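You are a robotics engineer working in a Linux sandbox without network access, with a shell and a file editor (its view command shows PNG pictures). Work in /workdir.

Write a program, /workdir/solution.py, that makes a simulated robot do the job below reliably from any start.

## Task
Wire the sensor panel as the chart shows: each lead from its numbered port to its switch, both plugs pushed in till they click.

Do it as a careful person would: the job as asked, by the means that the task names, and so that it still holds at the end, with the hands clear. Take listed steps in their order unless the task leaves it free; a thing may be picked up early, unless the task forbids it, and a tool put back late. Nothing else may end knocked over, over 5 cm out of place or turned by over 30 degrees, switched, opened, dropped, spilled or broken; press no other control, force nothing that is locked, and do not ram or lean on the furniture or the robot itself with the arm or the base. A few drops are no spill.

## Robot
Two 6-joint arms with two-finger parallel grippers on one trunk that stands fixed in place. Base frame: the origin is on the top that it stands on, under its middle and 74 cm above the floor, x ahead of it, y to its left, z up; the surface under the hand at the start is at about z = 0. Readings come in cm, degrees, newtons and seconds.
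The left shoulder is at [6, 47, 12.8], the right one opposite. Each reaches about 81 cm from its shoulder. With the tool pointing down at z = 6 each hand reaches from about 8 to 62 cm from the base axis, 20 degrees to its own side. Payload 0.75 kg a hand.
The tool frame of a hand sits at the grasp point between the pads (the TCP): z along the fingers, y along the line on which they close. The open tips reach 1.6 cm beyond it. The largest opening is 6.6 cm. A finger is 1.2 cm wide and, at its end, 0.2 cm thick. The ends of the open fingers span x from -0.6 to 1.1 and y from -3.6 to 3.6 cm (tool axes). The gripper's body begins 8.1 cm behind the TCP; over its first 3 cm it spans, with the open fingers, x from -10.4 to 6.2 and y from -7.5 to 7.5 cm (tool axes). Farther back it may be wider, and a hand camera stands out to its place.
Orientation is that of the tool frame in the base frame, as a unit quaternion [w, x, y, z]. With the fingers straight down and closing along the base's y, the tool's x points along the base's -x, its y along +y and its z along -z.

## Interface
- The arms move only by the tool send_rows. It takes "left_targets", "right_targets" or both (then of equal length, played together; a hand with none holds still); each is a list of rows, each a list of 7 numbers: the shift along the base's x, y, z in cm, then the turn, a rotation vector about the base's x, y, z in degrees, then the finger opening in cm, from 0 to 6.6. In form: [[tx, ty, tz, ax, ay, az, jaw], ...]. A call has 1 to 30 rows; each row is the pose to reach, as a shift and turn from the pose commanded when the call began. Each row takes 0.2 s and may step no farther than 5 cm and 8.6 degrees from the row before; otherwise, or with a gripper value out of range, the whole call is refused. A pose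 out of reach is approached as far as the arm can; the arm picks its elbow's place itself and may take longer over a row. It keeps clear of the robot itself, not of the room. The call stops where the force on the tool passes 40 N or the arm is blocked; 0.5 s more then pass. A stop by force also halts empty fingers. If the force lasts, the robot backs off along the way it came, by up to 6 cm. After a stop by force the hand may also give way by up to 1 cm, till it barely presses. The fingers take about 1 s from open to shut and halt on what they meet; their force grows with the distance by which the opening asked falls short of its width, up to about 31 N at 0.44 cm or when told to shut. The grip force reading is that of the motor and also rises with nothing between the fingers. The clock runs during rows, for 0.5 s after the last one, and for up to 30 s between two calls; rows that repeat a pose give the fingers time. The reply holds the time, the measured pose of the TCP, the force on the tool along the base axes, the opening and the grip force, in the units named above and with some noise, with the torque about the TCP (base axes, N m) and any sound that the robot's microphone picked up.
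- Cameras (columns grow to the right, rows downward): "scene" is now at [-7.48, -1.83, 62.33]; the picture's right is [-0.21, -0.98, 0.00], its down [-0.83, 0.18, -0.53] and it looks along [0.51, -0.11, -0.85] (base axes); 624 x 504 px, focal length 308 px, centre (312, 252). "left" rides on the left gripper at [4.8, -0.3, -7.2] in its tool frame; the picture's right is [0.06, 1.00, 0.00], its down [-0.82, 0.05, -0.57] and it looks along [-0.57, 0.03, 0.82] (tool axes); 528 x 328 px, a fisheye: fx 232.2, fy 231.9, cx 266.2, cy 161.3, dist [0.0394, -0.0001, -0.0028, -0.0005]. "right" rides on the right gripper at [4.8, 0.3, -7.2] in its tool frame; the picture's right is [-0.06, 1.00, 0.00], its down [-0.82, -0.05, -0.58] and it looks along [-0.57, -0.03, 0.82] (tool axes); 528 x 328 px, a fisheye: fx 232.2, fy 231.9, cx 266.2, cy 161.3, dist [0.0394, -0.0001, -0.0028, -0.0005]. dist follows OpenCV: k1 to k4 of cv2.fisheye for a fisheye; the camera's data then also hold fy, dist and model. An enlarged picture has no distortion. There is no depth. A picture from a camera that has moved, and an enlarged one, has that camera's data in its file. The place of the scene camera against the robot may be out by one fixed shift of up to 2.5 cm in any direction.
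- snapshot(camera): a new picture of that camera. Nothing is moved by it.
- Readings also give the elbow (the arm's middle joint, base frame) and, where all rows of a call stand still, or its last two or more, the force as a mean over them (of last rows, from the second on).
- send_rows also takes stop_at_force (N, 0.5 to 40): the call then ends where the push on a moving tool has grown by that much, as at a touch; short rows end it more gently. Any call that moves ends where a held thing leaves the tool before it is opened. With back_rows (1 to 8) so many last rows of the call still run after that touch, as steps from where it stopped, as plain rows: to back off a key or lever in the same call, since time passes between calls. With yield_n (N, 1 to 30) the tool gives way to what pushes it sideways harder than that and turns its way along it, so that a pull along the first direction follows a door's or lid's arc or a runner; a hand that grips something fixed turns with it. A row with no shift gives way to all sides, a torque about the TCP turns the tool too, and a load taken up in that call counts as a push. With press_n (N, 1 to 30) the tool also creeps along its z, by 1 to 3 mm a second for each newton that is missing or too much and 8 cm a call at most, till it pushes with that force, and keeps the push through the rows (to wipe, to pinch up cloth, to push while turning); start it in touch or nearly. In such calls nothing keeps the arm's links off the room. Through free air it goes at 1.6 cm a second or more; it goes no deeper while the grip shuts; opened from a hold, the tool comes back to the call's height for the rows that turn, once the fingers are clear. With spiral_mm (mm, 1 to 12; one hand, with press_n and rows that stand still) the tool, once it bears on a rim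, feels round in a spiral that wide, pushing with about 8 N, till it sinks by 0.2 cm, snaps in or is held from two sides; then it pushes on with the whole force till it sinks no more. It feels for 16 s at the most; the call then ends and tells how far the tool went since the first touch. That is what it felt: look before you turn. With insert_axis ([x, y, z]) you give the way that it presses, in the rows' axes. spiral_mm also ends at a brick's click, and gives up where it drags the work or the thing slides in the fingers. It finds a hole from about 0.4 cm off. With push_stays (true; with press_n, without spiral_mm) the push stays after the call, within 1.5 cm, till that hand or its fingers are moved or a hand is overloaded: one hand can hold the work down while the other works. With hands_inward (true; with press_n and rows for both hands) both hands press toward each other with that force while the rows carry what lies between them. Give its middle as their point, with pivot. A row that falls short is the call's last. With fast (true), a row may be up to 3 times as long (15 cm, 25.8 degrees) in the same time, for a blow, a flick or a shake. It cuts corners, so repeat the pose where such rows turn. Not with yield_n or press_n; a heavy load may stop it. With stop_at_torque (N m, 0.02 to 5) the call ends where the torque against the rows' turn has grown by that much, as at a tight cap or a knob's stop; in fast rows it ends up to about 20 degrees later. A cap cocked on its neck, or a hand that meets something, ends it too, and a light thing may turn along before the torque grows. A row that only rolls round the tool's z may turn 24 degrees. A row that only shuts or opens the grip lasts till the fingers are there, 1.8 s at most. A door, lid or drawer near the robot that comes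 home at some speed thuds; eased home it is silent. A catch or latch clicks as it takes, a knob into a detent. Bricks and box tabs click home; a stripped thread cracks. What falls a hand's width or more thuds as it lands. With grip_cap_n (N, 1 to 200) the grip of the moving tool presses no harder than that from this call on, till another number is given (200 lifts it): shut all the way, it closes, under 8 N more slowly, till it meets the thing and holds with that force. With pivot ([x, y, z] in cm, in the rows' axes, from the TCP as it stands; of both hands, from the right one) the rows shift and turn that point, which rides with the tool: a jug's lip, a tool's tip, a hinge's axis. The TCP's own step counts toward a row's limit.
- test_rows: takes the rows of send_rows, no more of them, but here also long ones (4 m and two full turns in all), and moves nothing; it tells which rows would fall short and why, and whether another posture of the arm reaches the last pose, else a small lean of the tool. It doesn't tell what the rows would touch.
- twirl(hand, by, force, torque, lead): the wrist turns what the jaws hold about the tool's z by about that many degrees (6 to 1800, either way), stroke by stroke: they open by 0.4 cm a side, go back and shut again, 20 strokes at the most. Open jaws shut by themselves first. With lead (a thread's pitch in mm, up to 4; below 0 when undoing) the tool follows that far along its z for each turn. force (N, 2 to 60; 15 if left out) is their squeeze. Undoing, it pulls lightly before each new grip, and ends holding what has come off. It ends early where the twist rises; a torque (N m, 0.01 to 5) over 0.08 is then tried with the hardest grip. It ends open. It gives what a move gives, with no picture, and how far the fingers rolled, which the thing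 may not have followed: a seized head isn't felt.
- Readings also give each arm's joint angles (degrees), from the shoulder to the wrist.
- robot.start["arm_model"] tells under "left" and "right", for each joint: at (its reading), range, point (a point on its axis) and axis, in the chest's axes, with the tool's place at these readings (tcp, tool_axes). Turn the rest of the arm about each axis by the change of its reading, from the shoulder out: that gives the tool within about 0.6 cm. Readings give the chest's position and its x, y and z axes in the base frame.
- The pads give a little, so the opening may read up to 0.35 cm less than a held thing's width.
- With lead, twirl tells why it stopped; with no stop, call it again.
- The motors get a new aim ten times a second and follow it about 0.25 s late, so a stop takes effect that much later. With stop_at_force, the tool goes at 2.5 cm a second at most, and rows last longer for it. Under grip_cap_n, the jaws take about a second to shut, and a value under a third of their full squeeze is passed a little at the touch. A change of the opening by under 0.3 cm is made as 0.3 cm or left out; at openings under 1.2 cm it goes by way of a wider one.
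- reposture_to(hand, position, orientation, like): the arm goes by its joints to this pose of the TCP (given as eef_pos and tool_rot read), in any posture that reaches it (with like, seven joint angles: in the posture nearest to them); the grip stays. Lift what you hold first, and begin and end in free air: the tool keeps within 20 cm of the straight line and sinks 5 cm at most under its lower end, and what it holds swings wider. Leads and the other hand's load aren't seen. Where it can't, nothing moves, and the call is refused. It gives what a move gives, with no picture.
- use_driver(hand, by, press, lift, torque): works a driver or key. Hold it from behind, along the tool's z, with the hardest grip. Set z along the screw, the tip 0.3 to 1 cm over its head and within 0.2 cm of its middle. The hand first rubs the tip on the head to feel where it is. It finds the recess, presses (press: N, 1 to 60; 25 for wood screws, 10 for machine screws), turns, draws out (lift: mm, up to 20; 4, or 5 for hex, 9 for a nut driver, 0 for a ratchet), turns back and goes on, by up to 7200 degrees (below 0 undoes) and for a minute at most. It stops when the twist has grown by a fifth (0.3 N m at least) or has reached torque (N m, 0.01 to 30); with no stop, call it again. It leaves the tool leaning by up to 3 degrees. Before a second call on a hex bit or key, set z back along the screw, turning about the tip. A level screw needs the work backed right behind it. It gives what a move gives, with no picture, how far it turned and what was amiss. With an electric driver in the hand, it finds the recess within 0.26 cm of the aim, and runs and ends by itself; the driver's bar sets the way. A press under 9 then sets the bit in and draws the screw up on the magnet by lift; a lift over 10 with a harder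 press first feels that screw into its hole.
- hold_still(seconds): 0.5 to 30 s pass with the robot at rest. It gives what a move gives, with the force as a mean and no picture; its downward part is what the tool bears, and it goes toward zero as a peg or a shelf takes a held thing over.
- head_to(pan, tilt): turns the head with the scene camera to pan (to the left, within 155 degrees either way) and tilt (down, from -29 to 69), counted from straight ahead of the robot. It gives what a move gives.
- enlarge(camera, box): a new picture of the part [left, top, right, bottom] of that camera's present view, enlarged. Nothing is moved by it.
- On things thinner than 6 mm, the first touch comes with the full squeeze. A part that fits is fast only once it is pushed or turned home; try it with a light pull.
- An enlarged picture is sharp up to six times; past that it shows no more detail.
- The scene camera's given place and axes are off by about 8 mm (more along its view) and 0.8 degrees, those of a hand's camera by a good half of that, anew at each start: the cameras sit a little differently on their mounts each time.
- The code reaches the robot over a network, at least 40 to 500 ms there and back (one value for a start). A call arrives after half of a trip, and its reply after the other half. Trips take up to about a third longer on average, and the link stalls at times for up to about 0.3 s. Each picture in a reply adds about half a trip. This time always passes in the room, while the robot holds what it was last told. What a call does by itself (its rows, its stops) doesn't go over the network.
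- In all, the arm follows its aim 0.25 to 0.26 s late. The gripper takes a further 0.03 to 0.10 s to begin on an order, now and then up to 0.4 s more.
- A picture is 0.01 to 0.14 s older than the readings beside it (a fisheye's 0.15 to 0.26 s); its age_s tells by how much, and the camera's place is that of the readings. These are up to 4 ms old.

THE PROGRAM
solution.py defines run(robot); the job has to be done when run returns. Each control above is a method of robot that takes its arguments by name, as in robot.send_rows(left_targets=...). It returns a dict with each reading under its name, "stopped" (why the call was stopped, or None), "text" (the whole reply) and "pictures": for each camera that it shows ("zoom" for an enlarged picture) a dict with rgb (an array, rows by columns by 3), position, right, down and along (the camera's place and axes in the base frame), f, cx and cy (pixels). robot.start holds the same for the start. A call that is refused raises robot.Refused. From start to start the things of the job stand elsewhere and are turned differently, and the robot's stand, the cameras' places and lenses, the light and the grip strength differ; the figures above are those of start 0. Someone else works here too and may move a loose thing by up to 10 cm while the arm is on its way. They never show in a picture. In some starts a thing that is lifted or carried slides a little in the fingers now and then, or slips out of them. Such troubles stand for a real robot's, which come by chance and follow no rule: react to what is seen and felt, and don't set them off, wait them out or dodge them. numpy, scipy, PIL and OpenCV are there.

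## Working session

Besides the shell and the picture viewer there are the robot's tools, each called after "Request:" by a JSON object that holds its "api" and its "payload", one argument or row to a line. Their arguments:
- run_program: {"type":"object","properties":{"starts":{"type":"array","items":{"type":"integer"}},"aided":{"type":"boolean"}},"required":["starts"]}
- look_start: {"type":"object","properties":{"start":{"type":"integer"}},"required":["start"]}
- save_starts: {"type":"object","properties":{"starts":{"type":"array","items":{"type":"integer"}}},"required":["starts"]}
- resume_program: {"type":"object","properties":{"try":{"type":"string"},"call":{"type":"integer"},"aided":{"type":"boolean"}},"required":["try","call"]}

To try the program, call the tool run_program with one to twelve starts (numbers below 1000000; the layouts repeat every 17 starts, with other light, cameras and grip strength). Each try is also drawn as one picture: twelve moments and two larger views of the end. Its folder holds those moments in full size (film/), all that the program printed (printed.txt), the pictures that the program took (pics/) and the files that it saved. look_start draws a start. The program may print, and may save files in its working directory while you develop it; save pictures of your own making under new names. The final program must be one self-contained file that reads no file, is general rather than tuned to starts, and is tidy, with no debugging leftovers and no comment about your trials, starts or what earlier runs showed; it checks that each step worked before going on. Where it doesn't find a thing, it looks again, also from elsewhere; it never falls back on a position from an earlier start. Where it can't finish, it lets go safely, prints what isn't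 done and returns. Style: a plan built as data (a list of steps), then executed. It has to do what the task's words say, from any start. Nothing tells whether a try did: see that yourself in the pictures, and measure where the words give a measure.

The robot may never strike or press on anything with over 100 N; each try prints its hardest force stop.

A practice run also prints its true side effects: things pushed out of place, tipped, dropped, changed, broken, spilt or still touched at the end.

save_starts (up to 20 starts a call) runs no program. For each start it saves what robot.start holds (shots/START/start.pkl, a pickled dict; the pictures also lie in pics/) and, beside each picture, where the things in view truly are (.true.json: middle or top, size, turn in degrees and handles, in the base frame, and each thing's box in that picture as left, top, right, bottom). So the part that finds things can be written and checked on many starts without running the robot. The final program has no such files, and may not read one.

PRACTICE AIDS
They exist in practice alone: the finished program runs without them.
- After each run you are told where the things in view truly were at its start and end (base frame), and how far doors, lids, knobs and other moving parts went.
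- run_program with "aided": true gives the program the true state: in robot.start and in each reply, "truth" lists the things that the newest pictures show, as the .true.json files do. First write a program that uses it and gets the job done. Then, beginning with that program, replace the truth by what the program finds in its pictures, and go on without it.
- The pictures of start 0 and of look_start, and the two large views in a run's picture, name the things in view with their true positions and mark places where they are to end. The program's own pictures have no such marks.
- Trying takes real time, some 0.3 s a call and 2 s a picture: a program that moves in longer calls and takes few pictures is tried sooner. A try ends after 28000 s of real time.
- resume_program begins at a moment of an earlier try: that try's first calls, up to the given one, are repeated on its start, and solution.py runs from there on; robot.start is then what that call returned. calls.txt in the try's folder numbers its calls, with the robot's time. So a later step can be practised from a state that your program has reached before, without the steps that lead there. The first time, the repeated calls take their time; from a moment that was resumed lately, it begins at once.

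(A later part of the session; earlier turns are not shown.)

```bash
cd /workdir && cat src/c_vision.py
```

```text
# ---------------------------------------------------------------- pictures

HUES = {"orange": 25, "yellow": 52, "green": 129, "blue": 217, "purple": 277}
WOODY = ("orange", "yellow")


class View:
    """A distortion-free picture with its camera."""

    def __init__(self, picture, shift=0.0):
        self.rgb = picture["rgb"]
        self.f = float(picture["f"])
        self.centre = np.array([picture["cx"], picture["cy"]], float) - 0.5
        self.position = np.array(picture["position"], float) + shift
        axes = np.array([picture["right"], picture["down"], picture["along"]], float).T
        self.axes = Rotation.from_matrix(axes).as_matrix()
        self.size = np.array(self.rgb.shape[1::-1])
        self.smooth = cv2.GaussianBlur(self.rgb.astype(np.float32), (0, 0), 0.8)
        self.hsv = cv2.cvtColor(self.smooth / 255, cv2.COLOR_RGB2HSV)

    def pixel(self, points):
        local = (np.asarray(points) - self.position) @ self.axes
        return self.centre + self.f * local[..., :2] / np.maximum(local[..., 2:], 0.1)

    def ray(self, uv):
        n = (np.asarray(uv, float) - self.centre) / self.f
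        return unit(np.concatenate([n, np.ones_like(n[..., :1])], -1) @ self.axes.T)

    def hit(self, uv, point, normal=UP):
        """Where the rays of these pixels meet a plane."""
        ray = self.ray(uv)
        return self.position + ray * (((point - self.position) @ normal) / (ray @ normal))[..., None]

    def scale(self, points):
        """Pixels to the cm at these points."""
        return self.f / ((np.asarray(points) - self.position) @ self.axes[:, 2])

    def inside(self, uv, margin=2):
        return np.all((uv > margin) & (uv < self.size - 1 - margin), -1)

    def mask(self, colour):
        hue, saturation, value = np.moveaxis(self.hsv, -1, 0)
        spread, least = 28, 0.3
        if colour in WOODY:
            wood = np.median(np.r_[0.35, saturation[(np.abs(hue - 35) < 10) & (saturation < 0.5) & (value > 0.3)]])
            spread, least = 12, np.clip(wood + 0.22, 0.47, 0.58) - 0.018 * np.clip(hue - 49, 0, 9)
        return (np.abs(wrap(hue - HUES[colour])) < spread) & (saturation > least) & (value > 0.13)

    def other_colours(self, colour):
        return np.any([self.mask(other) for other in HUES if other != colour], 0).astype(np.float32)


def sample(image, uv):
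    """The image at an array of sub-pixel places."""
    flat = np.asarray(uv, np.float32).reshape(-1, 2)
    grid = np.concatenate([flat, np.zeros((-len(flat) % 512, 2), np.float32)]).reshape(-1, 512, 2)
    out = cv2.remap(image, grid, None, cv2.INTER_LINEAR, borderMode=cv2.BORDER_REPLICATE)
    return out.reshape((-1,) + image.shape[2:])[:len(flat)].reshape(uv.shape[:-1] + image.shape[2:])


def disc(diameter):
    return cv2.getStructuringElement(cv2.MORPH_ELLIPSE, (int(diameter) | 1,) * 2)


def depth_in(mask):
    return cv2.distanceTransform(mask.astype(np.uint8), cv2.DIST_L2, 5)


def distance_field(mask):
    """A function from pixels to their signed distance from the mask's border."""
    field = np.where(mask, 0.5 - depth_in(mask), depth_in(~mask) - 0.5).astype(np.float32)
    field = cv2.GaussianBlur(np.clip(field, -999, 999), (0, 0), 0.8)
    return lambda uv: ndimage.map_coordinates(field, uv.T[::-1], order=1, mode="nearest")


def find_edges(view, points, tangents, reach):
    """For each model point: its pixel, the normal there, and the offset and strength of the strongest edge along it."""
    uv = view.pixel(points)
    along = unit(view.pixel(points + 0.01 * tangents) - uv)
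    normal = along[:, ::-1] * [1, -1]
    t = np.arange(-reach, reach + 0.01, 0.5)
    line = uv[:, None] + t[:, None] * normal[:, None]
    profile = sum(sample(view.smooth, line + k * along[:, None]) for k in (-1, 0, 1)) / 3
    slope = np.linalg.norm(profile[:, 2:] - profile[:, :-2], axis=-1)
    best = np.clip(np.argmax(slope * np.exp(-0.5 * (t[1:-1] / reach) ** 2), 1), 1, slope.shape[1] - 2)
    a, b, c = (slope[np.arange(len(uv)), best + k] for k in (-1, 0, 1))
    return uv, normal, t[best + 1] + 0.5 * np.clip(0.5 * (a - c) / np.minimum(a - 2 * b + c, -1e-6), -1, 1), b


def fit_edges(view, model, x, reaches, contrast, spread=np.inf):
    """Change x till the points of model(x) lie on edges of the picture; gives x and how well they do, from 0 to 1."""
    prior = np.ones(len(x)) / np.square(spread)
    for reach in reaches:
        uv, normal, miss, strength = find_edges(view, *model(x), reach)
        weight = np.clip(strength / contrast, 0, 1) * view.inside(uv)
        J = np.stack([np.sum((view.pixel(model(x + k)[0]) - uv) * normal, 1) / 1e-4 for k in 1e-4 * np.eye(len(x))], 1)
        step = np.zeros(len(x))
        for _ in range(5):
            w = weight / (1 + ((miss - J @ step) / max(reach / 6, 0.5)) ** 2)
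            step = np.linalg.solve(J.T @ (w[:, None] * J) + np.diag(prior + 1), J.T @ (w * miss) - prior * x)
        x, miss = x + step, miss - J @ step
    return x, float(np.mean(weight / (1 + (miss / 0.6) ** 2)))


def fit_fingers(view, p, R, width):
    """The shift of a hand's camera, in tool axes, that puts the fingers where the picture shows them."""
    a, b, c = np.array([[0.8, 0, 1.6], [-0.22, 0, 1.6], [-0.59, 0, -0.4]])
    edge = np.r_[np.linspace(a, b, 10)[1:-1], np.linspace(b, c, 15)[1:]]
    along = np.r_[[unit(b - a)] * 8, [unit(c - b)] * 14]
    points = np.r_[edge + [0, width / 2, 0], edge - [0, width / 2, 0]]
    grey = view.smooth.max(-1)
    dark, light = np.percentile(grey, [4, 70])
    distance = distance_field(grey < dark + 0.45 * (light - dark))

    def model(x):
        return p + (points - x) @ R.T, np.r_[along, along] @ R.T

    shift = np.zeros(3)
    for pixels in (20, 5, 1):
        shift = least_squares(lambda x: np.r_[distance(view.pixel(model(x)[0])), x], shift, loss="cauchy", f_scale=pixels).x
    return fit_edges(view, model, shift, (3, 2), 8)


# ---------------------------------------------------------------- plugs

# Along a plug, from the joint of its coloured body and its metal collar.
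RADIUS, BODY, CONE, COLLAR, TIP, GRIP = 0.7, 2.43, 0.965, 1.12, 2.22, -1.3
OUTLINE = 999


@dataclass
class Plug:
    origin: np.ndarray
    axis: np.ndarray
    score: float = 0.0

    def at(self, s):
        return self.origin + np.multiply.outer(s, self.axis)


def plug_edges(held):
    """Rows of (bounds the colour, place along the axis, radius, angle from the camera's side)."""
    span = np.linspace
    near, far = span(-60, 60, 13), np.r_[span(95, 122, 5), span(-122, -95, 5)]
    side = np.r_[span(-2.35, -2.05, 4), span(-0.25, -0.1, 2)] if held else span(-2.35, -0.15, 12)
    t = span(0.35, 0.9, 6)
    cone = -BODY - t * CONE, 0.508 - 0.178 * t
    parts = [(1, side, RADIUS, OUTLINE), (1, side, RADIUS, -OUTLINE), (1, *cone, OUTLINE), (1, *cone, -OUTLINE),
             (1, 0, 0.687, span(-70, 70, 21)), (1, 0.068 - BODY, RADIUS, far),
             (1, -BODY - CONE, 0.33, np.r_[span(100, 118, 3), span(-118, -100, 3)]),
             (0, 0.068 - BODY, RADIUS, near), (0, -BODY, 0.665, near), (0, -BODY, 0.508, near),
             (0, -BODY - CONE, 0.33, near[::2]), (0, 0.994, 0.74, near), (0, 2.1, 0.383, span(-55, 55, 9))]
    return np.vstack([np.column_stack(np.broadcast_arrays(*part)) for part in parts])


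def plug_points(camera, plug, edges):
    """The model's edge points and their tangents, as seen from the camera."""
    _, s, radius, angle = edges.T
    toward = camera - plug.origin
    toward = toward - (toward @ plug.axis) * plug.axis
    limb = np.abs(angle) == OUTLINE
    a = np.where(limb, np.sign(angle) * np.arccos(np.minimum(radius / length(toward), 1)), np.radians(angle))
    out = np.outer(np.cos(a), unit(toward)) + np.outer(np.sin(a), np.cross(plug.axis, unit(toward)))
    return plug.at(s) + radius[:, None] * out, np.where(limb[:, None], plug.axis, np.cross(plug.axis, out))


def fit_plug(view, colour, guess, held=False):
    """A plug's pose from a close view: first by its colour's border, then by all its edges."""
    edges = plug_edges(held)
    border = edges[:, 0] > 0
    mask, saturation = view.mask(colour), view.hsv[..., 1]
    if colour in WOODY and mask.any():
        mask &= saturation > 0.8 * np.median(saturation[mask])
    distance = distance_field(mask)
    left, above = across(guess.axis)

    def pose(x, score=0.0):
        return Plug(guess.origin + x[:3], unit(guess.axis + x[3] * left + x[4] * above), score)

    def model(x):
        return plug_points(view.position, pose(x), edges)

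    def off_border(x):
        uv = view.pixel(model(x)[0][border])
        return np.r_[distance(uv) * view.inside(uv), x[4] / np.radians(10), 0.3 * x[:3]]

    def refined(x, reaches):
        return fit_edges(view, model, x, reaches, np.where(border, 8, 4))

    coarse = np.zeros(5)
    for cm in (0.3, 0.08, 0):
        coarse = least_squares(off_border, coarse, loss="cauchy", f_scale=max(cm * view.scale(guess.origin), 1),
                               x_scale=[1, 1, 1, 0.3, 0.3], max_nfev=25).x
    fits = [refined(coarse + [0, 0, 0, 0, tilt], (3, 2, 2)) for tilt in np.radians([0, -2, 2, -4, 4])]
    fits += [refined(start, (10, 6, 3, 2, 2)) for start in (coarse, np.zeros(5))]
    x, score = max(fits, key=lambda fit: fit[1])
    if score < 0.6:
        ray = unit(guess.origin - view.position)
        fits += [refined(x + np.r_[depth * ray, 0, tilt], (5, 3, 2, 2)) for depth in (-0.3, -0.15, 0, 0.15, 0.3) for tilt in np.radians([-3, -1, 1, 3])]
    return pose(*max(fits, key=lambda fit: fit[1]))


def crossed(view, colour, plug, back):
    """Whether another lead lies over a plug between its tip and a place along it."""
    top = plug.at(np.arange(back, TIP - 0.1, 0.1)) + 0.35 * across(plug.axis)[1]
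    return sample(view.other_colours(colour), view.pixel(top)).sum() > 2.5


def lying_plugs(view, colour, allowed, height=RADIUS):
    """Plugs of a colour that lie level where allowed(points) holds, best first."""
    mask = view.mask(colour)
    thick = depth_in(mask)
    v, u = np.nonzero(thick > 1)
    seeds = view.hit(np.c_[u, v], height * UP)
    seeds = seeds[(thick[v, u] > 0.36 * view.scale(seeds)) & (view.scale(seeds) > 0) & allowed(seeds)]
    if not len(seeds):
        return []
    seeds = seeds[np.unique(np.round(seeds[:, :2] / 0.3), axis=0, return_index=True)[1]]
    seeds = seeds[::len(seeds) // 400 + 1]
    paint = cv2.GaussianBlur(mask.astype(np.float32), (0, 0), 0.6)
    metal = np.clip((0.45 - view.hsv[..., 1]) / 0.3, 0, 1).astype(np.float32) * (1 - paint)
    # Probes: along the axis, beside it, toward the camera, weight of colour, weight of metal.
    probes = np.array([(s, side, 0, 1, 0) for s in (-2.3, -1.8, -1.3, -0.8, -0.3) for side in (-0.48, 0, 0.48)]
                      + [(s, side, 0, -1, 0) for s in (-3.2, -2.2, -1.2, -0.2) for side in (-0.98, 0.98)]
                      + [(s, 0, 0, 1, 0) for s in (-2.8, -3.2, -3.7, -4.2)]
                      + [(s, side, 0.6, -1.5, 0.7) for s in (0.25, 0.8) for side in (-0.4, 0, 0.4)]
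                      + [(1.6, 0, 0.35, -2, 0.5), (-0.2, 0, 0.7, 2, 0)])

    def score(middles, headings):
        axis = level(headings)
        side = unit(np.cross(axis, view.position - middles))
        points = (middles[:, None] + (probes[:, :1] - GRIP) * axis[:, None] + probes[:, 1:2] * side[:, None]
                  + probes[:, 2:3] * np.cross(side, axis)[:, None])
        uv = view.pixel(points)
        total = sample(paint, uv) @ probes[:, 3] + sample(metal, uv) @ probes[:, 4]
        return total / np.maximum(probes[:, 3:], 0).sum() * view.inside(uv[:, 7])

    headings = np.arange(-180, 180, 15.0)
    scores = score(np.repeat(seeds, len(headings), 0), np.tile(headings, len(seeds))).reshape(len(seeds), -1)
    steps = np.array(list(product((-1, 0, 1), repeat=3)))
    plugs = []
    while len(plugs) < 4 and scores.max() > 0.3:
        i, j = np.unravel_index(np.argmax(scores), scores.shape)
        middle, heading = seeds[i], headings[j]
        for size in (0.2, 0.15, 0.1, 0.05):
            middles, turned = middle + steps * [size, size, 0], heading + 35 * size * steps[:, 2]
            near = score(middles, turned)
            best = near > near.max() - 0.01
            middle, heading = middles[best].mean(0), turned[best].mean()
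        plugs.append(Plug(middle - GRIP * level(heading), level(heading), float(near.max())))
        scores[np.linalg.norm(seeds - seeds[i], axis=1) < 2.2] = 0
    return sorted(plugs, key=lambda plug: -plug.score)


# ---------------------------------------------------------------- sockets

RING, HOLE, SOCKET_HEIGHT = 0.9365, 0.44, 5.0


def find_holes(view, point):
    """Dark round holes about as far away as the point, placed by their apparent size."""
    scale = view.scale(point)
    grey = view.smooth.max(-1)
    around = cv2.morphologyEx(grey, cv2.MORPH_CLOSE, disc(1.3 * scale))
    holes = []
    for share in (0.35, 0.5, 0.65):
        dark = (grey < share * around).astype(np.uint8)
        for contour in cv2.findContours(dark, cv2.RETR_EXTERNAL, cv2.CHAIN_APPROX_NONE)[0]:
            if len(contour) < 10:
                continue
            centre, sides, _ = cv2.fitEllipse(contour)
            small, large = sorted(sides)
            if (0.5 < large / (2 * HOLE * scale) < 1.5 and small > 0.4 * large
                    and abs(cv2.contourArea(contour) / (np.pi * small * large / 4) - 1) < 0.08
                    and all(length(centre - view.pixel(other)) > large / 2 for other in holes)):
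                holes.append(view.position + view.ray(centre) * view.f * 2 * HOLE / large)
    return np.reshape(holes, (-1, 3))


def ringed(view, centres, normal):
    """Whether a grey ring lies round each of these places on the panel's face."""
    left, above = across(normal)
    a = np.radians(np.arange(0, 360, 20))[:, None]
    uv = view.pixel(centres[:, None] + 0.7 * (np.cos(a) * left + np.sin(a) * above))
    colours = sample(view.smooth, uv)
    hole = sample(view.smooth, view.pixel(centres)).max(-1)[:, None]
    pale = (colours.min(-1) > 0.55 * colours.max(-1)) & (colours.max(-1) > 1.3 * hole)
    return pale.mean(1) > 0.75


def fit_ring(view, centre, normal, tilt_spread, arc=(0, 360)):
    """Centre and normal of a socket from the edges of its ring and its hole, and how well they fit."""
    left, above = across(normal)
    outer, inner = np.arange(*arc, 5.0), np.arange(*arc, 10.0)
    a = np.radians(np.r_[outer, inner])[:, None]
    radius = np.repeat([RING, HOLE], [len(outer), len(inner)])[:, None]

    def facing(x):
        return unit(normal + x[3] * left + x[4] * above)

    def model(x):
        u, v = across(facing(x))
        return centre + x[:3] + radius * (np.cos(a) * u + np.sin(a) * v), np.cos(a) * v - np.sin(a) * u

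    reaches = [max(cm * view.scale(centre), 2.5) for cm in (0.2, 0.12, 0.06, 0)]
    x, score = fit_edges(view, model, np.zeros(5), reaches, 4, [1, 1, 1, *np.radians([tilt_spread] * 2)])
    return centre + x[:3], facing(x), score


def find_sockets(views, near):
    """The row of sockets from left to right, the view that shows each, and the way into them."""
    found = []
    for view in views:
        centres = view.hit(view.pixel(find_holes(view, near)), SOCKET_HEIGHT * UP)
        if len(centres):
            found += [(c, view) for c in centres[ringed(view, centres, level(0))]]
    points = np.reshape([c for c, _ in found], (-1, 3))
    rows = [np.abs((points - a) @ across(unit(b - a))[0]) < 0.4
            for a, b in product(points, points) if b[1] - a[1] > 15]
    if not rows:
        raise Trouble("no row of sockets in view")
    row = max(rows, key=np.sum)
    sockets = []
    for centre, view in sorted((f for f, ok in zip(found, row) if ok), key=lambda f: -f[0][1]):
        whole = view.inside(view.pixel(centre + box_corners([0, -3, 0], [0, 3, 4]))).all()
        if whole and not (sockets and length(centre - sockets[-1][0]) < 1.5):
            sockets.append((centre, view))
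    slope = np.polyfit(points[row, 1], points[row, 0], 1)[0]
    return sockets, unit([1, -slope, 0])


# ---------------------------------------------------------------- reading

def glyph(patch, framed=False):
    """The print on a plain patch, cut to its bounds, at a few slants; compared by dot product."""
    ink = np.linalg.norm(patch - np.median(patch, (0, 1)), axis=-1)
    ink = np.clip(ink / np.percentile(ink, 97), 0, 1).astype(np.float32)
    labels = ndimage.label(ink > 0.55)[0]
    rows, columns = ink.shape
    middle = np.intersect1d(labels[int(0.4 * rows):int(0.6 * rows)], labels[:, int(0.1 * columns):int(0.9 * columns)])
    rim = np.r_[0, labels[:, 0], labels[:, -1], np.union1d(labels[:2], labels[-2:]) * framed]
    v, u = np.nonzero(np.isin(labels, np.setdiff1d(middle, rim)))
    if len(v) < 10:
        raise Trouble("a label can't be read")
    forms = []
    for slant in (-0.12, -0.06, 0, 0.06, 0.12):
        upright = u - slant * v
        x, y = np.meshgrid(np.linspace(upright.min(), upright.max(), 64), np.linspace(v.min(), v.max(), 24))
        form = cv2.GaussianBlur(sample(ink, np.stack([x + slant * y, y], -1)), (0, 0), 1.2).ravel()
        forms.append(unit(form - form.mean()))
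    return np.array(forms)


def socket_label(view, centre, normal):
    """Whether a socket is a port of the yellow hub, and the print above it."""
    left = across(normal)[0]

    def patch(half_width):
        u, v = np.meshgrid(np.arange(half_width, -half_width, -0.04), np.arange(3.8, 1.05, -0.04))
        return view.pixel(centre + u[..., None] * left + v[..., None] * UP)

    port = sample(view.mask("yellow").astype(np.float32), patch(1.4)).mean() > 0.5
    return port, glyph(sample(view.rgb.astype(np.float32), patch(1.4 if port else 2.7)), framed=not port)


def sockets_in(view, near, normal, labels):
    """The sockets in a close view as (centre, normal, index of its label or None)."""
    found = []
    for hole in find_holes(view, near):
        centre, facing, score = fit_ring(view, hole, normal, 5)
        if score > 0.45 and abs(centre[2] - SOCKET_HEIGHT) < 2:
            try:
                port, forms = socket_label(view, centre, normal)
                likeness = [(forms @ label.T).max() * (kind == port) for kind, label in labels]
            except Trouble:
                likeness = [0]
            note("   socket", centre - near, int(np.argmax(likeness)), float(max(likeness)))
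            found.append((centre, facing, np.argmax(likeness) if max(likeness) > 0.9 else None))
    return found


def plates(view, mask, scale, least_width, most_width):
    """Printed rectangles in a mask from top to bottom, each as (middle pixel, glyph)."""
    out = []
    whole = cv2.morphologyEx(mask.astype(np.uint8), cv2.MORPH_CLOSE, np.ones((1, int(0.8 * scale) | 1)))
    for contour in cv2.findContours(whole, cv2.RETR_LIST, cv2.CHAIN_APPROX_SIMPLE)[0]:
        if not 8 < cv2.contourArea(contour) / scale ** 2 < 150:
            continue
        filled = cv2.drawContours(np.zeros(mask.shape, np.uint8), [contour], 0, 1, -1)
        v, u = np.nonzero(cv2.morphologyEx(filled, cv2.MORPH_OPEN, np.ones((int(2.6 * scale) | 1, 3))))
        if not len(v) or mask[v, u].mean() < 0.5:
            continue
        corners = np.array([(u[k], v[k]) for k in (np.argmin(u + v), np.argmax(u - v), np.argmax(u + v), np.argmin(u - v))], np.float32)
        if not least_width < length(corners[1] - corners[0]) / scale < most_width or np.ptp(v) > 7.5 * scale:
            continue
        frame = np.float32([[-1, -1], [120, -1], [120, 60], [-1, 60]])
        patch = cv2.warpPerspective(view.rgb.astype(np.float32), cv2.getPerspectiveTransform(corners, frame), (120, 60))
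        out.append((corners.mean(0), patch))
    return sorted(out, key=lambda plate: plate[0][1])


def read_chart(view, near):
    """The chart's rows as (colour, port's glyph, switch's glyph)."""
    scale = view.scale(near)
    masks = {colour: view.mask(colour).astype(np.float32) for colour in HUES}
    grey = view.smooth.max(-1)
    dark = (grey < 0.62 * cv2.morphologyEx(grey, cv2.MORPH_CLOSE, np.ones((int(7 * scale), 1)))) & (view.hsv[..., 1] < 0.5)
    ports, switches = plates(view, masks["yellow"] > 0, scale, 3, 8), plates(view, dark, scale, 7, 14)
    rows = []
    for colour, mask in masks.items():
        band = cv2.dilate(mask, np.ones((int(2.4 * scale) | 1, 1)))
        lines = [(sample(band, np.linspace(a[0], b[0], 40)[7:30]).mean(), a[1], b[1])
                 for a, b in product(ports, switches) if b[0][0] - a[0][0] > 15 * scale]
        share, port, switch = max(lines, key=lambda line: line[0], default=(0, None, None))
        if share > 0.7:
            rows.append((colour, glyph(port), glyph(switch)))
    if not rows or len(rows) < min(len(ports), len(switches)):
        raise Trouble("the chart can't be read")
    return rows


def match_labels(printed, labels):
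    """For each printed glyph the key of the label that looks like it."""
    keys = list(labels)
    if len(keys) < len(printed):
        raise Trouble("not all sockets were found")
    likeness = np.array([[(forms @ labels[key].T).max() for key in keys] for forms in printed])
    rows, columns = linear_sum_assignment(-likeness)
    note('likeness', np.sort(likeness, 1)[:, -2:].ravel())
    by_elimination = int(len(keys) == len(printed) > 1)
    if np.sort(likeness[rows, columns])[by_elimination] < 0.5:
        raise Trouble("the chart's labels don't match the panel's")
    return [keys[c] for c in columns]
```

```bash
cd /workdir && cat src/d_hand.py
```

```text
# ---------------------------------------------------------------- one hand

BAND = np.array([0.5, 1.8, 1.1, 0.5, 0.6, 0.5])  # How far each joint's aim can move before friction lets it follow.
STIFFNESS = np.array([1.1, 2.5, 4.1, 0.45, 1.25, 0.18])  # N m for each degree that a joint lags.
MOST_SAG = np.array([2, 3, 3, 6, 4, 6])


class Hand:
    """An arm with soft joints: each rests at its aim, less its sag and the slack of its friction."""

    def __init__(self, robot, side):
        self.robot, self.side, self.clicks = robot, side, 0
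        self.read(robot.start)
        self.aim, self.jaw = self.joints, min(self.width, WIDE)
        self.sag, self.slack, self.way = np.zeros(6), np.zeros(6), np.ones(6)
        self.lens = robot.start["pictures"][side]
        view = View(self.lens)
        self.mount, self.camera_axes = (view.position - self.p) @ self.R, self.R.T @ view.axes
        self.camera_shift = np.zeros(3)
        self.panel_shift = np.zeros(3)

    def read(self, reply):
        self.p = np.array(reply[f"{self.side}_eef_pos"], float)
        self.R = Rotation.from_quat(np.roll(reply[f"{self.side}_tool_rot"], -1)).as_matrix()
        self.width, self.force = reply[f"{self.side}_gripper_width"], reply[f"{self.side}_force"]
        self.joints, self.flipped = inverse(self.side, self.p, self.R), reply[f"{self.side}_joint angles"][5] < 0
        self.clicks += len(re.findall("^heard.*snap", reply["text"], re.M))

    def targets(self, aims):
        """Joint aims as the argument of a call; the turn is counted on past half a circle."""
        origin, turned = forward(self.side, self.aim)
        rows, spin = [], np.zeros(3)
        for q in aims:
            p, R = forward(self.side, q)
            short = turn_vector(R @ turned.T)
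            spin = short if short @ spin > -90 ** 2 else short - 360 * unit(short)
            rows.append(np.r_[p - origin, spin, self.jaw].tolist())
        return {f"{self.side}_targets": rows}

    def can_follow(self, path):
        aims = [q + self.sag for q in path[::-(len(path) // 30 + 1)][::-1]]
        return "fall short" not in self.robot.test_rows(**self.targets(aims))["text"]

    def play(self, aims, jaw=None):
        """Send joint aims as rows; a stop is raised as Trouble."""
        self.jaw = self.jaw if jaw is None else jaw
        rows = []
        for last, q in zip([self.aim, *aims], aims):
            (a, Ra), (b, Rb) = forward(self.side, last), forward(self.side, q)
            parts = int(max(length(b - a) / 4.2, length(turn_vector(Rb @ Ra.T)) / 7.5)) + 1
            rows += list(np.linspace(last, q, parts + 1)[1:])
        while rows:
            count = 30 if all(length(row[3:6]) < 170 for row in self.targets(rows[:30])[f"{self.side}_targets"]) else 22
            part, rows = rows[:count], rows[count:]
            reply = self.robot.send_rows(**self.targets(part))
            for q in part:
                self.slack, self.aim = np.clip(self.slack + q - self.aim, -BAND / 2, BAND / 2), q
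            self.read(reply)
            if reply["stopped"] or "out of reach" in reply["text"]:
                self.aim, self.slack = self.joints, np.zeros(6)
                raise Trouble(reply["stopped"] or f"the {self.side} arm fell short")

    def set_jaw(self, jaw):
        self.play([self.aim], jaw)

    def learn_sag(self, share=1.0):
        self.sag = np.clip(self.sag + share * (self.aim - self.slack - self.joints - self.sag), -MOST_SAG, MOST_SAG)

    def follow(self, path, jaw=None):
        """Go along joint rows through free air."""
        self.play([q + self.sag for q in path + path[-1:]], jaw)
        self.learn_sag()

    def sweep(self, path):
        """Go along joint rows with a gentle start and stop, so that what hangs from the hand swings little."""
        path = np.array([self.joints, *path])
        places = (1 - np.cos(np.linspace(0, np.pi, 30)[1:])) / 2 * (len(path) - 1)
        self.follow(list(np.transpose([np.interp(places, range(len(path)), joint) for joint in path.T])))

    def glide(self, p, R, step=1.5, jaw=None):
        """Go straight to a pose."""
        count = int(length(p - self.p) / step) + 1
        spin = turn_vector(R @ self.R.T)
        path = [inverse(self.side, self.p + t * (p - self.p), turn(t * spin) @ self.R) for t in np.arange(1, count + 1) / count]
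        if np.abs(np.diff([self.joints] + path, axis=0)).max() > 60 or min(q[4] for q in path) < min(5, self.joints[4] - 1):
            raise Trouble("the wrist would have to turn over")
        going = path[-1] - self.joints
        slack = np.where(np.abs(going) > 0.15, np.sign(going) * BAND / 2, self.slack)
        self.play([q + self.sag + slack for q in path + path[-1:]], jaw)

    def prepare(self, p, R, direction):
        """Have each joint settle from the side on which it will go on along this direction."""
        self.way = np.where(inverse(self.side, p + 0.3 * direction, R) > inverse(self.side, p, R), 1, -1)

    def place(self, p, R, jaw=None, share=0.5):
        """Come to rest exactly at a pose in free air, each joint from its prepared side."""
        goal = inverse(self.side, p, R)
        aim = goal + self.sag + self.way * BAND / 2
        behind = aim - self.way * (BAND + 0.4) * ((goal - self.joints) * self.way < 0.3 + BAND / 2 - self.way * self.slack)
        count = int(np.abs(behind - self.aim).max() / 2.5) + 1
        self.play([*np.linspace(self.aim, behind, count + 1)[1:], *(behind + t * (aim - behind) for t in (0, 0.45, 0.8, 1, 1))], jaw)
        self.learn_sag(share)
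        note("   place", self.p - p, turn_vector(self.R @ R.T), "sag", self.sag)

    def unflip(self, p, R):
        """Go to a pose high in free air, and bring a wrist that has bent over backward round again."""
        orientation, like = np.roll(Rotation.from_matrix(R).as_quat(), 1), np.insert(inverse(self.side, p, R), 2, 0)
        self.read(self.robot.reposture_to(hand=self.side, position=p.tolist(), orientation=orientation.tolist(), like=like.tolist()))
        self.aim, self.sag, self.slack = self.joints, np.zeros(6), np.zeros(6)

    def relax(self):
        """Take the push out of the arm."""
        self.play(list(np.linspace(self.aim, self.joints + self.sag, 5)[1:]))

    def look(self, points, margin=12):
        """An enlarged picture from the hand's camera that takes in these points."""
        local = ((np.reshape(points, (-1, 3)) - self.p) @ self.R - self.mount - self.camera_shift) @ self.camera_axes
        angle = np.arccos(unit(local)[:, 2])
        radius = angle * np.polyval([*self.lens["dist"][::-1], 1], angle ** 2)
        uv = unit(local[:, :2]) * radius[:, None] * self.lens["f"] + [self.lens["cx"], self.lens["cy"]]
        size = np.array(self.lens["rgb"].shape[1::-1])
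        half = np.clip(np.ptp(uv, axis=0).max() / 2 + margin, 45, size.min() / 2 - 4)
        middle = np.clip((uv.min(0) + uv.max(0)) / 2, half, size - half)
        reply = self.robot.enlarge(camera=self.side, box=[int(b) for b in np.r_[middle - half, middle + half]])
        return View(reply["pictures"]["zoom"], self.R @ self.camera_shift)

    def find_fingers(self):
        """How well the open fingers fit their picture, and the shift of the camera that they show."""
        view = self.look(self.p + box_corners([-0.6, -3.3, -0.4], [0.8, 3.3, 1.6]) @ self.R.T, 25)
        shift, score = fit_fingers(view, self.p, self.R, self.width)
        note("calibrate", self.side, shift, score)
        return score, self.camera_shift + shift

    def touch_down(self, p, R):
        """Go to a pose just over the top, then on down till the fingertips rest on it."""
        self.glide(p, R, 0.5)
        least_lag, least_force = self.p[2] - p[2], self.force[2]
        for depth in np.arange(0.2, 2.1, 0.2):
            self.play([inverse(self.side, p - depth * UP, R) + self.sag + self.slack] * 2)
            lag, force = self.p[2] - p[2] + depth, self.force[2]
            note("   touch", depth, lag, force)
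            if lag > min(least_lag + 0.45, 0.8) or force > 22 or (lag > least_lag + 0.15 and force > least_force + 4):
                return
            least_lag, least_force = min(lag, least_lag), min(force, least_force)

    def in_hand(self, plug):
        return Plug((plug.origin - self.p) @ self.R, plug.axis @ self.R, plug.score)

    def in_room(self, held):
        return Plug(self.p + self.R @ held.origin, self.R @ held.axis, held.score)
```

```bash
cd /workdir && cat src/e_grasp.py
```

```text
# ---------------------------------------------------------------- choosing poses

LEAN, TRAVEL_HEIGHT, HANG_HEIGHT, LEAD_SPAN, BITE, CORD = 28, 12.0, 53.0, 44.0, 0.85, 0.35
DETOUR, FAIR = 9.0, 6.5  # Costs: of passing a lead to the other hand, and of the worst grasp that is tried without a tug.


@dataclass
class Grasp:
    """A way to take a plug or a cord: the tool is turned from its heading by skew, leans along it and rolls about it."""
    hand: Hand
    skew: float
    lean: float
    roll: float
    plug: Plug = None
    radius: float = RADIUS
    cost: float = 0.0

    def opening(self, play=1.3):
        skew = np.radians(abs(self.skew))
        return 2 * self.radius / np.cos(skew) + 1.3 * np.tan(skew) + play

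    def pose(self, plug, along=GRIP):
        """The pose at which the pads close on the plug with the fingertips down on the top."""
        R = tool(heading_of(plug.axis) + self.skew, self.lean + np.clip(pitch_of(plug.axis), -28, 10), self.roll)
        lowest = (box_corners([-0.52, -0.85, 1.6], [0.5, 0.85, 1.6]) @ R[2]).min()
        return plug.at(along) - R @ [0.3, 0, (lowest + BITE) / R[2, 2]], R


def awkwardness(skew, lean, roll):
    return (skew / 16) ** 2 + ((lean - LEAN) / 10) ** 2 + (roll / 9) ** 2


WAYS = sorted([*product((0, -10, 10, -20, 20, -32, 32, -45, 45), (LEAN, 22, 35, 12, 42, 0), (0, -8, 8, -15, 15)),
               *product((-20, 20, -32, 32), (35, 42), (-22, 22)), *product((0, -20, 20), (-12, -24), (0,))], key=lambda way: awkwardness(*way))


def lifted(panel, p, height):
    """A place at this height over p, drawn back if the panel is close."""
    return np.r_[p[:2], height] - np.clip(9 - panel.gap(p), 0, 3) * panel.normal


def approach(panel, p, R, distance):
    """A place on the way down to a grasp; close to the panel the hand comes aslant."""
    return p + distance * unit(UP - R[2, 1] * R[:, 1]) - np.clip(4.5 - panel.gap(p), 0, max(distance - 1.8, 0)) * panel.normal


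def grasp_room(panel, p, R, opening):
    """The least room that the gripper has at a grasp and on its way down to it."""
    stages = [(0, opening)] + [(1.8, opening), (2.8, max(opening, 4.0))] * int(panel.gap(p) < 7)
    return min(panel.clearance(gripper_points(approach(panel, p, R, distance), R, jaw)) for distance, jaw in stages)


def pose_cost(panel, side, p, R, opening, shift=0.0):
    """What speaks against working at this pose; infinite where the arm can't get there or the gripper has no room."""
    q = inverse(side, p, R)
    behind_mast = p[0] < 13 and p[1] * np.sign(SHOULDERS[side][1]) < -7
    if leeway(q) < 1 or behind_mast:
        return np.inf
    above = inverse(side, lifted(panel, p - shift, TRAVEL_HEIGHT) + shift, R)
    room = grasp_room(panel, p - shift, R, opening)
    if leeway(above) < -3 or abs(above[5] - q[5]) > 90 or room < 0.5:
        return np.inf
    return 3 * max(2.2 - room, 0) ** 2 + (max(8 - leeway(q), 0) / 5) ** 2


def grasps(panel, hand, plug, shift=0.0, radius=RADIUS):
    """The grasps of a lying plug or piece of cord by this hand, the least awkward first."""
    found = []
    for way in WAYS:
        found.sort(key=lambda grasp: grasp.cost)
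        while found and found[0].cost <= awkwardness(*way):
            yield found.pop(0)
        grasp = Grasp(hand, *way, plug, radius)
        grasp.cost = awkwardness(*way) + pose_cost(panel, hand.side, *grasp.pose(plug), grasp.opening(), shift)
        if grasp.cost < np.inf:
            found.append(grasp)
    yield from sorted(found, key=lambda grasp: grasp.cost)


def square_cost(panel, hand, plug):
    """What speaks against taking a plug squarely, even if it comes to lie a little turned."""
    return sum(pose_cost(panel, hand.side, *Grasp(hand, skew, LEAN, 0).pose(plug), 3.0) for skew in (0, -15, 15))


def grasp_cost(panel, hand, plug):
    """What speaks against taking a plug that may come to lie about here, by the best of a few grasps."""
    ways = [Grasp(hand, *way) for way in WAYS[:30:3]]
    costs = sorted(awkwardness(way.skew, way.lean, way.roll) + pose_cost(panel, hand.side, *way.pose(plug), 3.0) for way in ways)
    return np.minimum(costs[:4], 15).mean() + max(26 - length((plug.origin - SHOULDERS[hand.side])[:2]), 0)


def pose_for(held, target, roll=0.0):
    """The tool's pose that brings a held plug to the target."""
    R = tool(heading_of(target.axis), LEAN)
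    R = turn(roll * target.axis) @ aligning(R @ held.axis, target.axis) @ R
    return target.origin - R @ held.origin, R


def usual_hold(grasp, along=GRIP):
    """How a plug lies in the hand once the pads have closed on it and squared it."""
    plug = Plug(np.zeros(3), level(0))
    p, R = Grasp(grasp.hand, 0, grasp.lean, grasp.roll).pose(plug, along)
    return Plug(-p @ R, plug.axis @ R)


def well_held(held):
    """Whether a plug sits in the fingers so that it can be pushed, and the socket seen past it."""
    grip = held.at((0.3 - held.origin[0]) / min(held.axis[0], -0.1))
    return 17 < pitch_of(held.axis) < 39 and abs(held.axis[1]) < 0.15 and grip[2] < 1.6 and -2.3 < (grip - held.origin) @ held.axis < -0.2


def best_entry(panel, hand, socket, held=None):
    """Cost and roll of the best way for this hand to push a plug into a socket."""
    held = held or usual_hold(Grasp(hand, 0, LEAN, 0))
    ways = []
    for roll in (0, -8, 8, -16, 16, -24, 24):
        p, R = pose_for(held, panel.seated(socket), roll)
        room = panel.clearance(gripper_points(p, R, 2.0))
        reach = min(leeway(inverse(hand.side, p + step, R)) for step in (0 * UP, (TRAVEL_HEIGHT - p[2]) * UP - 7 * panel.normal))
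        cost = (roll / 10) ** 2 + (max(10 - reach, 0) / 4) ** 2 + 3 * max(1 - room, 0) ** 2
        ways.append((cost if reach > 1 and room > 0.3 else np.inf, roll))
    return min(ways)


def crowding(litter, plug):
    """What speaks against taking or laying a plug here, for the other leads that lie close."""
    points = plug.at(np.array([-3.0, -2, -1, 0, 1]))[:, :2]
    distance = np.linalg.norm(points[:, None] - litter, axis=-1).min(1, initial=9)
    return float(np.sum([0.4, 1, 1, 1, 0.4] * np.clip(2.4 - distance, 0, None) ** 2) / 2)


def best_hold(view, colour, plug, grasp):
    """The place along the plug and the opening at which the fingers keep best clear of other leads."""
    others = view.other_colours(colour)
    forward_, left = level(heading_of(plug.axis) + grasp.skew), level(heading_of(plug.axis) + grasp.skew + 90)
    ways = []
    for along, play in product((GRIP, GRIP + 0.5, GRIP - 0.5), (1.3, 0.7)):
        reach = grasp.opening(play) / 2 + 0.4
        a, b = np.meshgrid(np.linspace(-1, 0.7, 10), np.r_[np.arange(0.75, reach, 0.1), -np.arange(0.75, reach, 0.1)])
        points = plug.at(along) + a[..., None] * forward_ + b[..., None] * left - 0.3 * UP
        covered = sample(others, view.pixel(points)).sum() * 0.019
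        ways.append((covered + 0.08 * abs(along - GRIP) + 0.06 * (play < 1), along, grasp.opening(play)))
    note("   hold", np.array(min(ways)))
    return min(ways)[1:]


def cheapest(ways, work_out):
    """Of ways given as (cost, *details), the best as (cost, result); work_out(*details) gives a further cost and the result."""
    best = np.inf, None
    for cost, *details in sorted(ways, key=lambda way: way[0]):
        if cost >= best[0]:
            break
        further, result = work_out(*details)
        if cost + further < best[0]:
            best = cost + further, result
    return best


def in_the_way(litter, start, goal):
    """Whether fingers that go along the top from start to goal would meet any of these points."""
    way, points = (goal - start)[:2], litter - start[:2]
    return bool(np.any(np.linalg.norm(points - np.outer(np.clip(points @ way / (way @ way + 1e-9), 0, 1), way), axis=1) < 1.3))


def lying(middle, heading):
    """A plug that lies level with its middle over this place."""
    return Plug(np.r_[middle[:2], RADIUS] - GRIP * level(heading), level(heading))


def trace(points, start):
    """How far along a cord each of its points lies from the given place; it may be hidden for a short way."""
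    apart = cdist(points, points)
    steps = np.where(apart < 2, apart, np.where(apart < 6, 1.5 * apart, 0))
    return dijkstra(steps, indices=np.argmin(np.linalg.norm(points - start[:2], axis=1)))


def cord_at(points, arc, place):
    """The piece of a traced cord at a place along it, as a plug that points on along the cord; None where it is hidden."""
    behind, here, ahead = (points[np.abs(arc - place - k) < 0.8] for k in (-1.5, 0, 1.5))
    if any(len(part) < 2 or length(np.ptp(part, axis=0)) > 3 for part in (behind, here, ahead)):
        return None
    return lying(here.mean(0), heading_of(ahead.mean(0) - behind.mean(0)))


def cord_points(view, colour, allowed):
    """Where a colour covers the top, as points on a grid."""
    points = view.hit(np.argwhere(depth_in(view.mask(colour)) > 1)[:, ::-1], 0.4 * UP)
    return np.unique(np.round(points[allowed(points), :2] / 0.4), axis=0) * 0.4


def find_cord(view, colour, piece, reach):
    """A piece of cord, shifted sideways to where a hand's camera sees it."""
    mask = view.mask(colour) & (view.hsv[..., 2] > 0.25 * (colour in WOODY))
    points = view.hit(np.argwhere(depth_in(mask) > 0.1 * view.scale(piece.at(GRIP)))[:, ::-1], RADIUS * UP) - piece.at(GRIP)
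    left = across(piece.axis)[0]
    aside = points[np.abs(points @ piece.axis) < 1] @ left
    if not np.any(np.abs(aside) < reach):
        raise Trouble(f"the {colour} cord isn't where it was")
    nearest = aside[np.argmin(np.abs(aside))]
    return Plug(piece.origin + aside[np.abs(aside - nearest) < 1].mean() * left, piece.axis)
```

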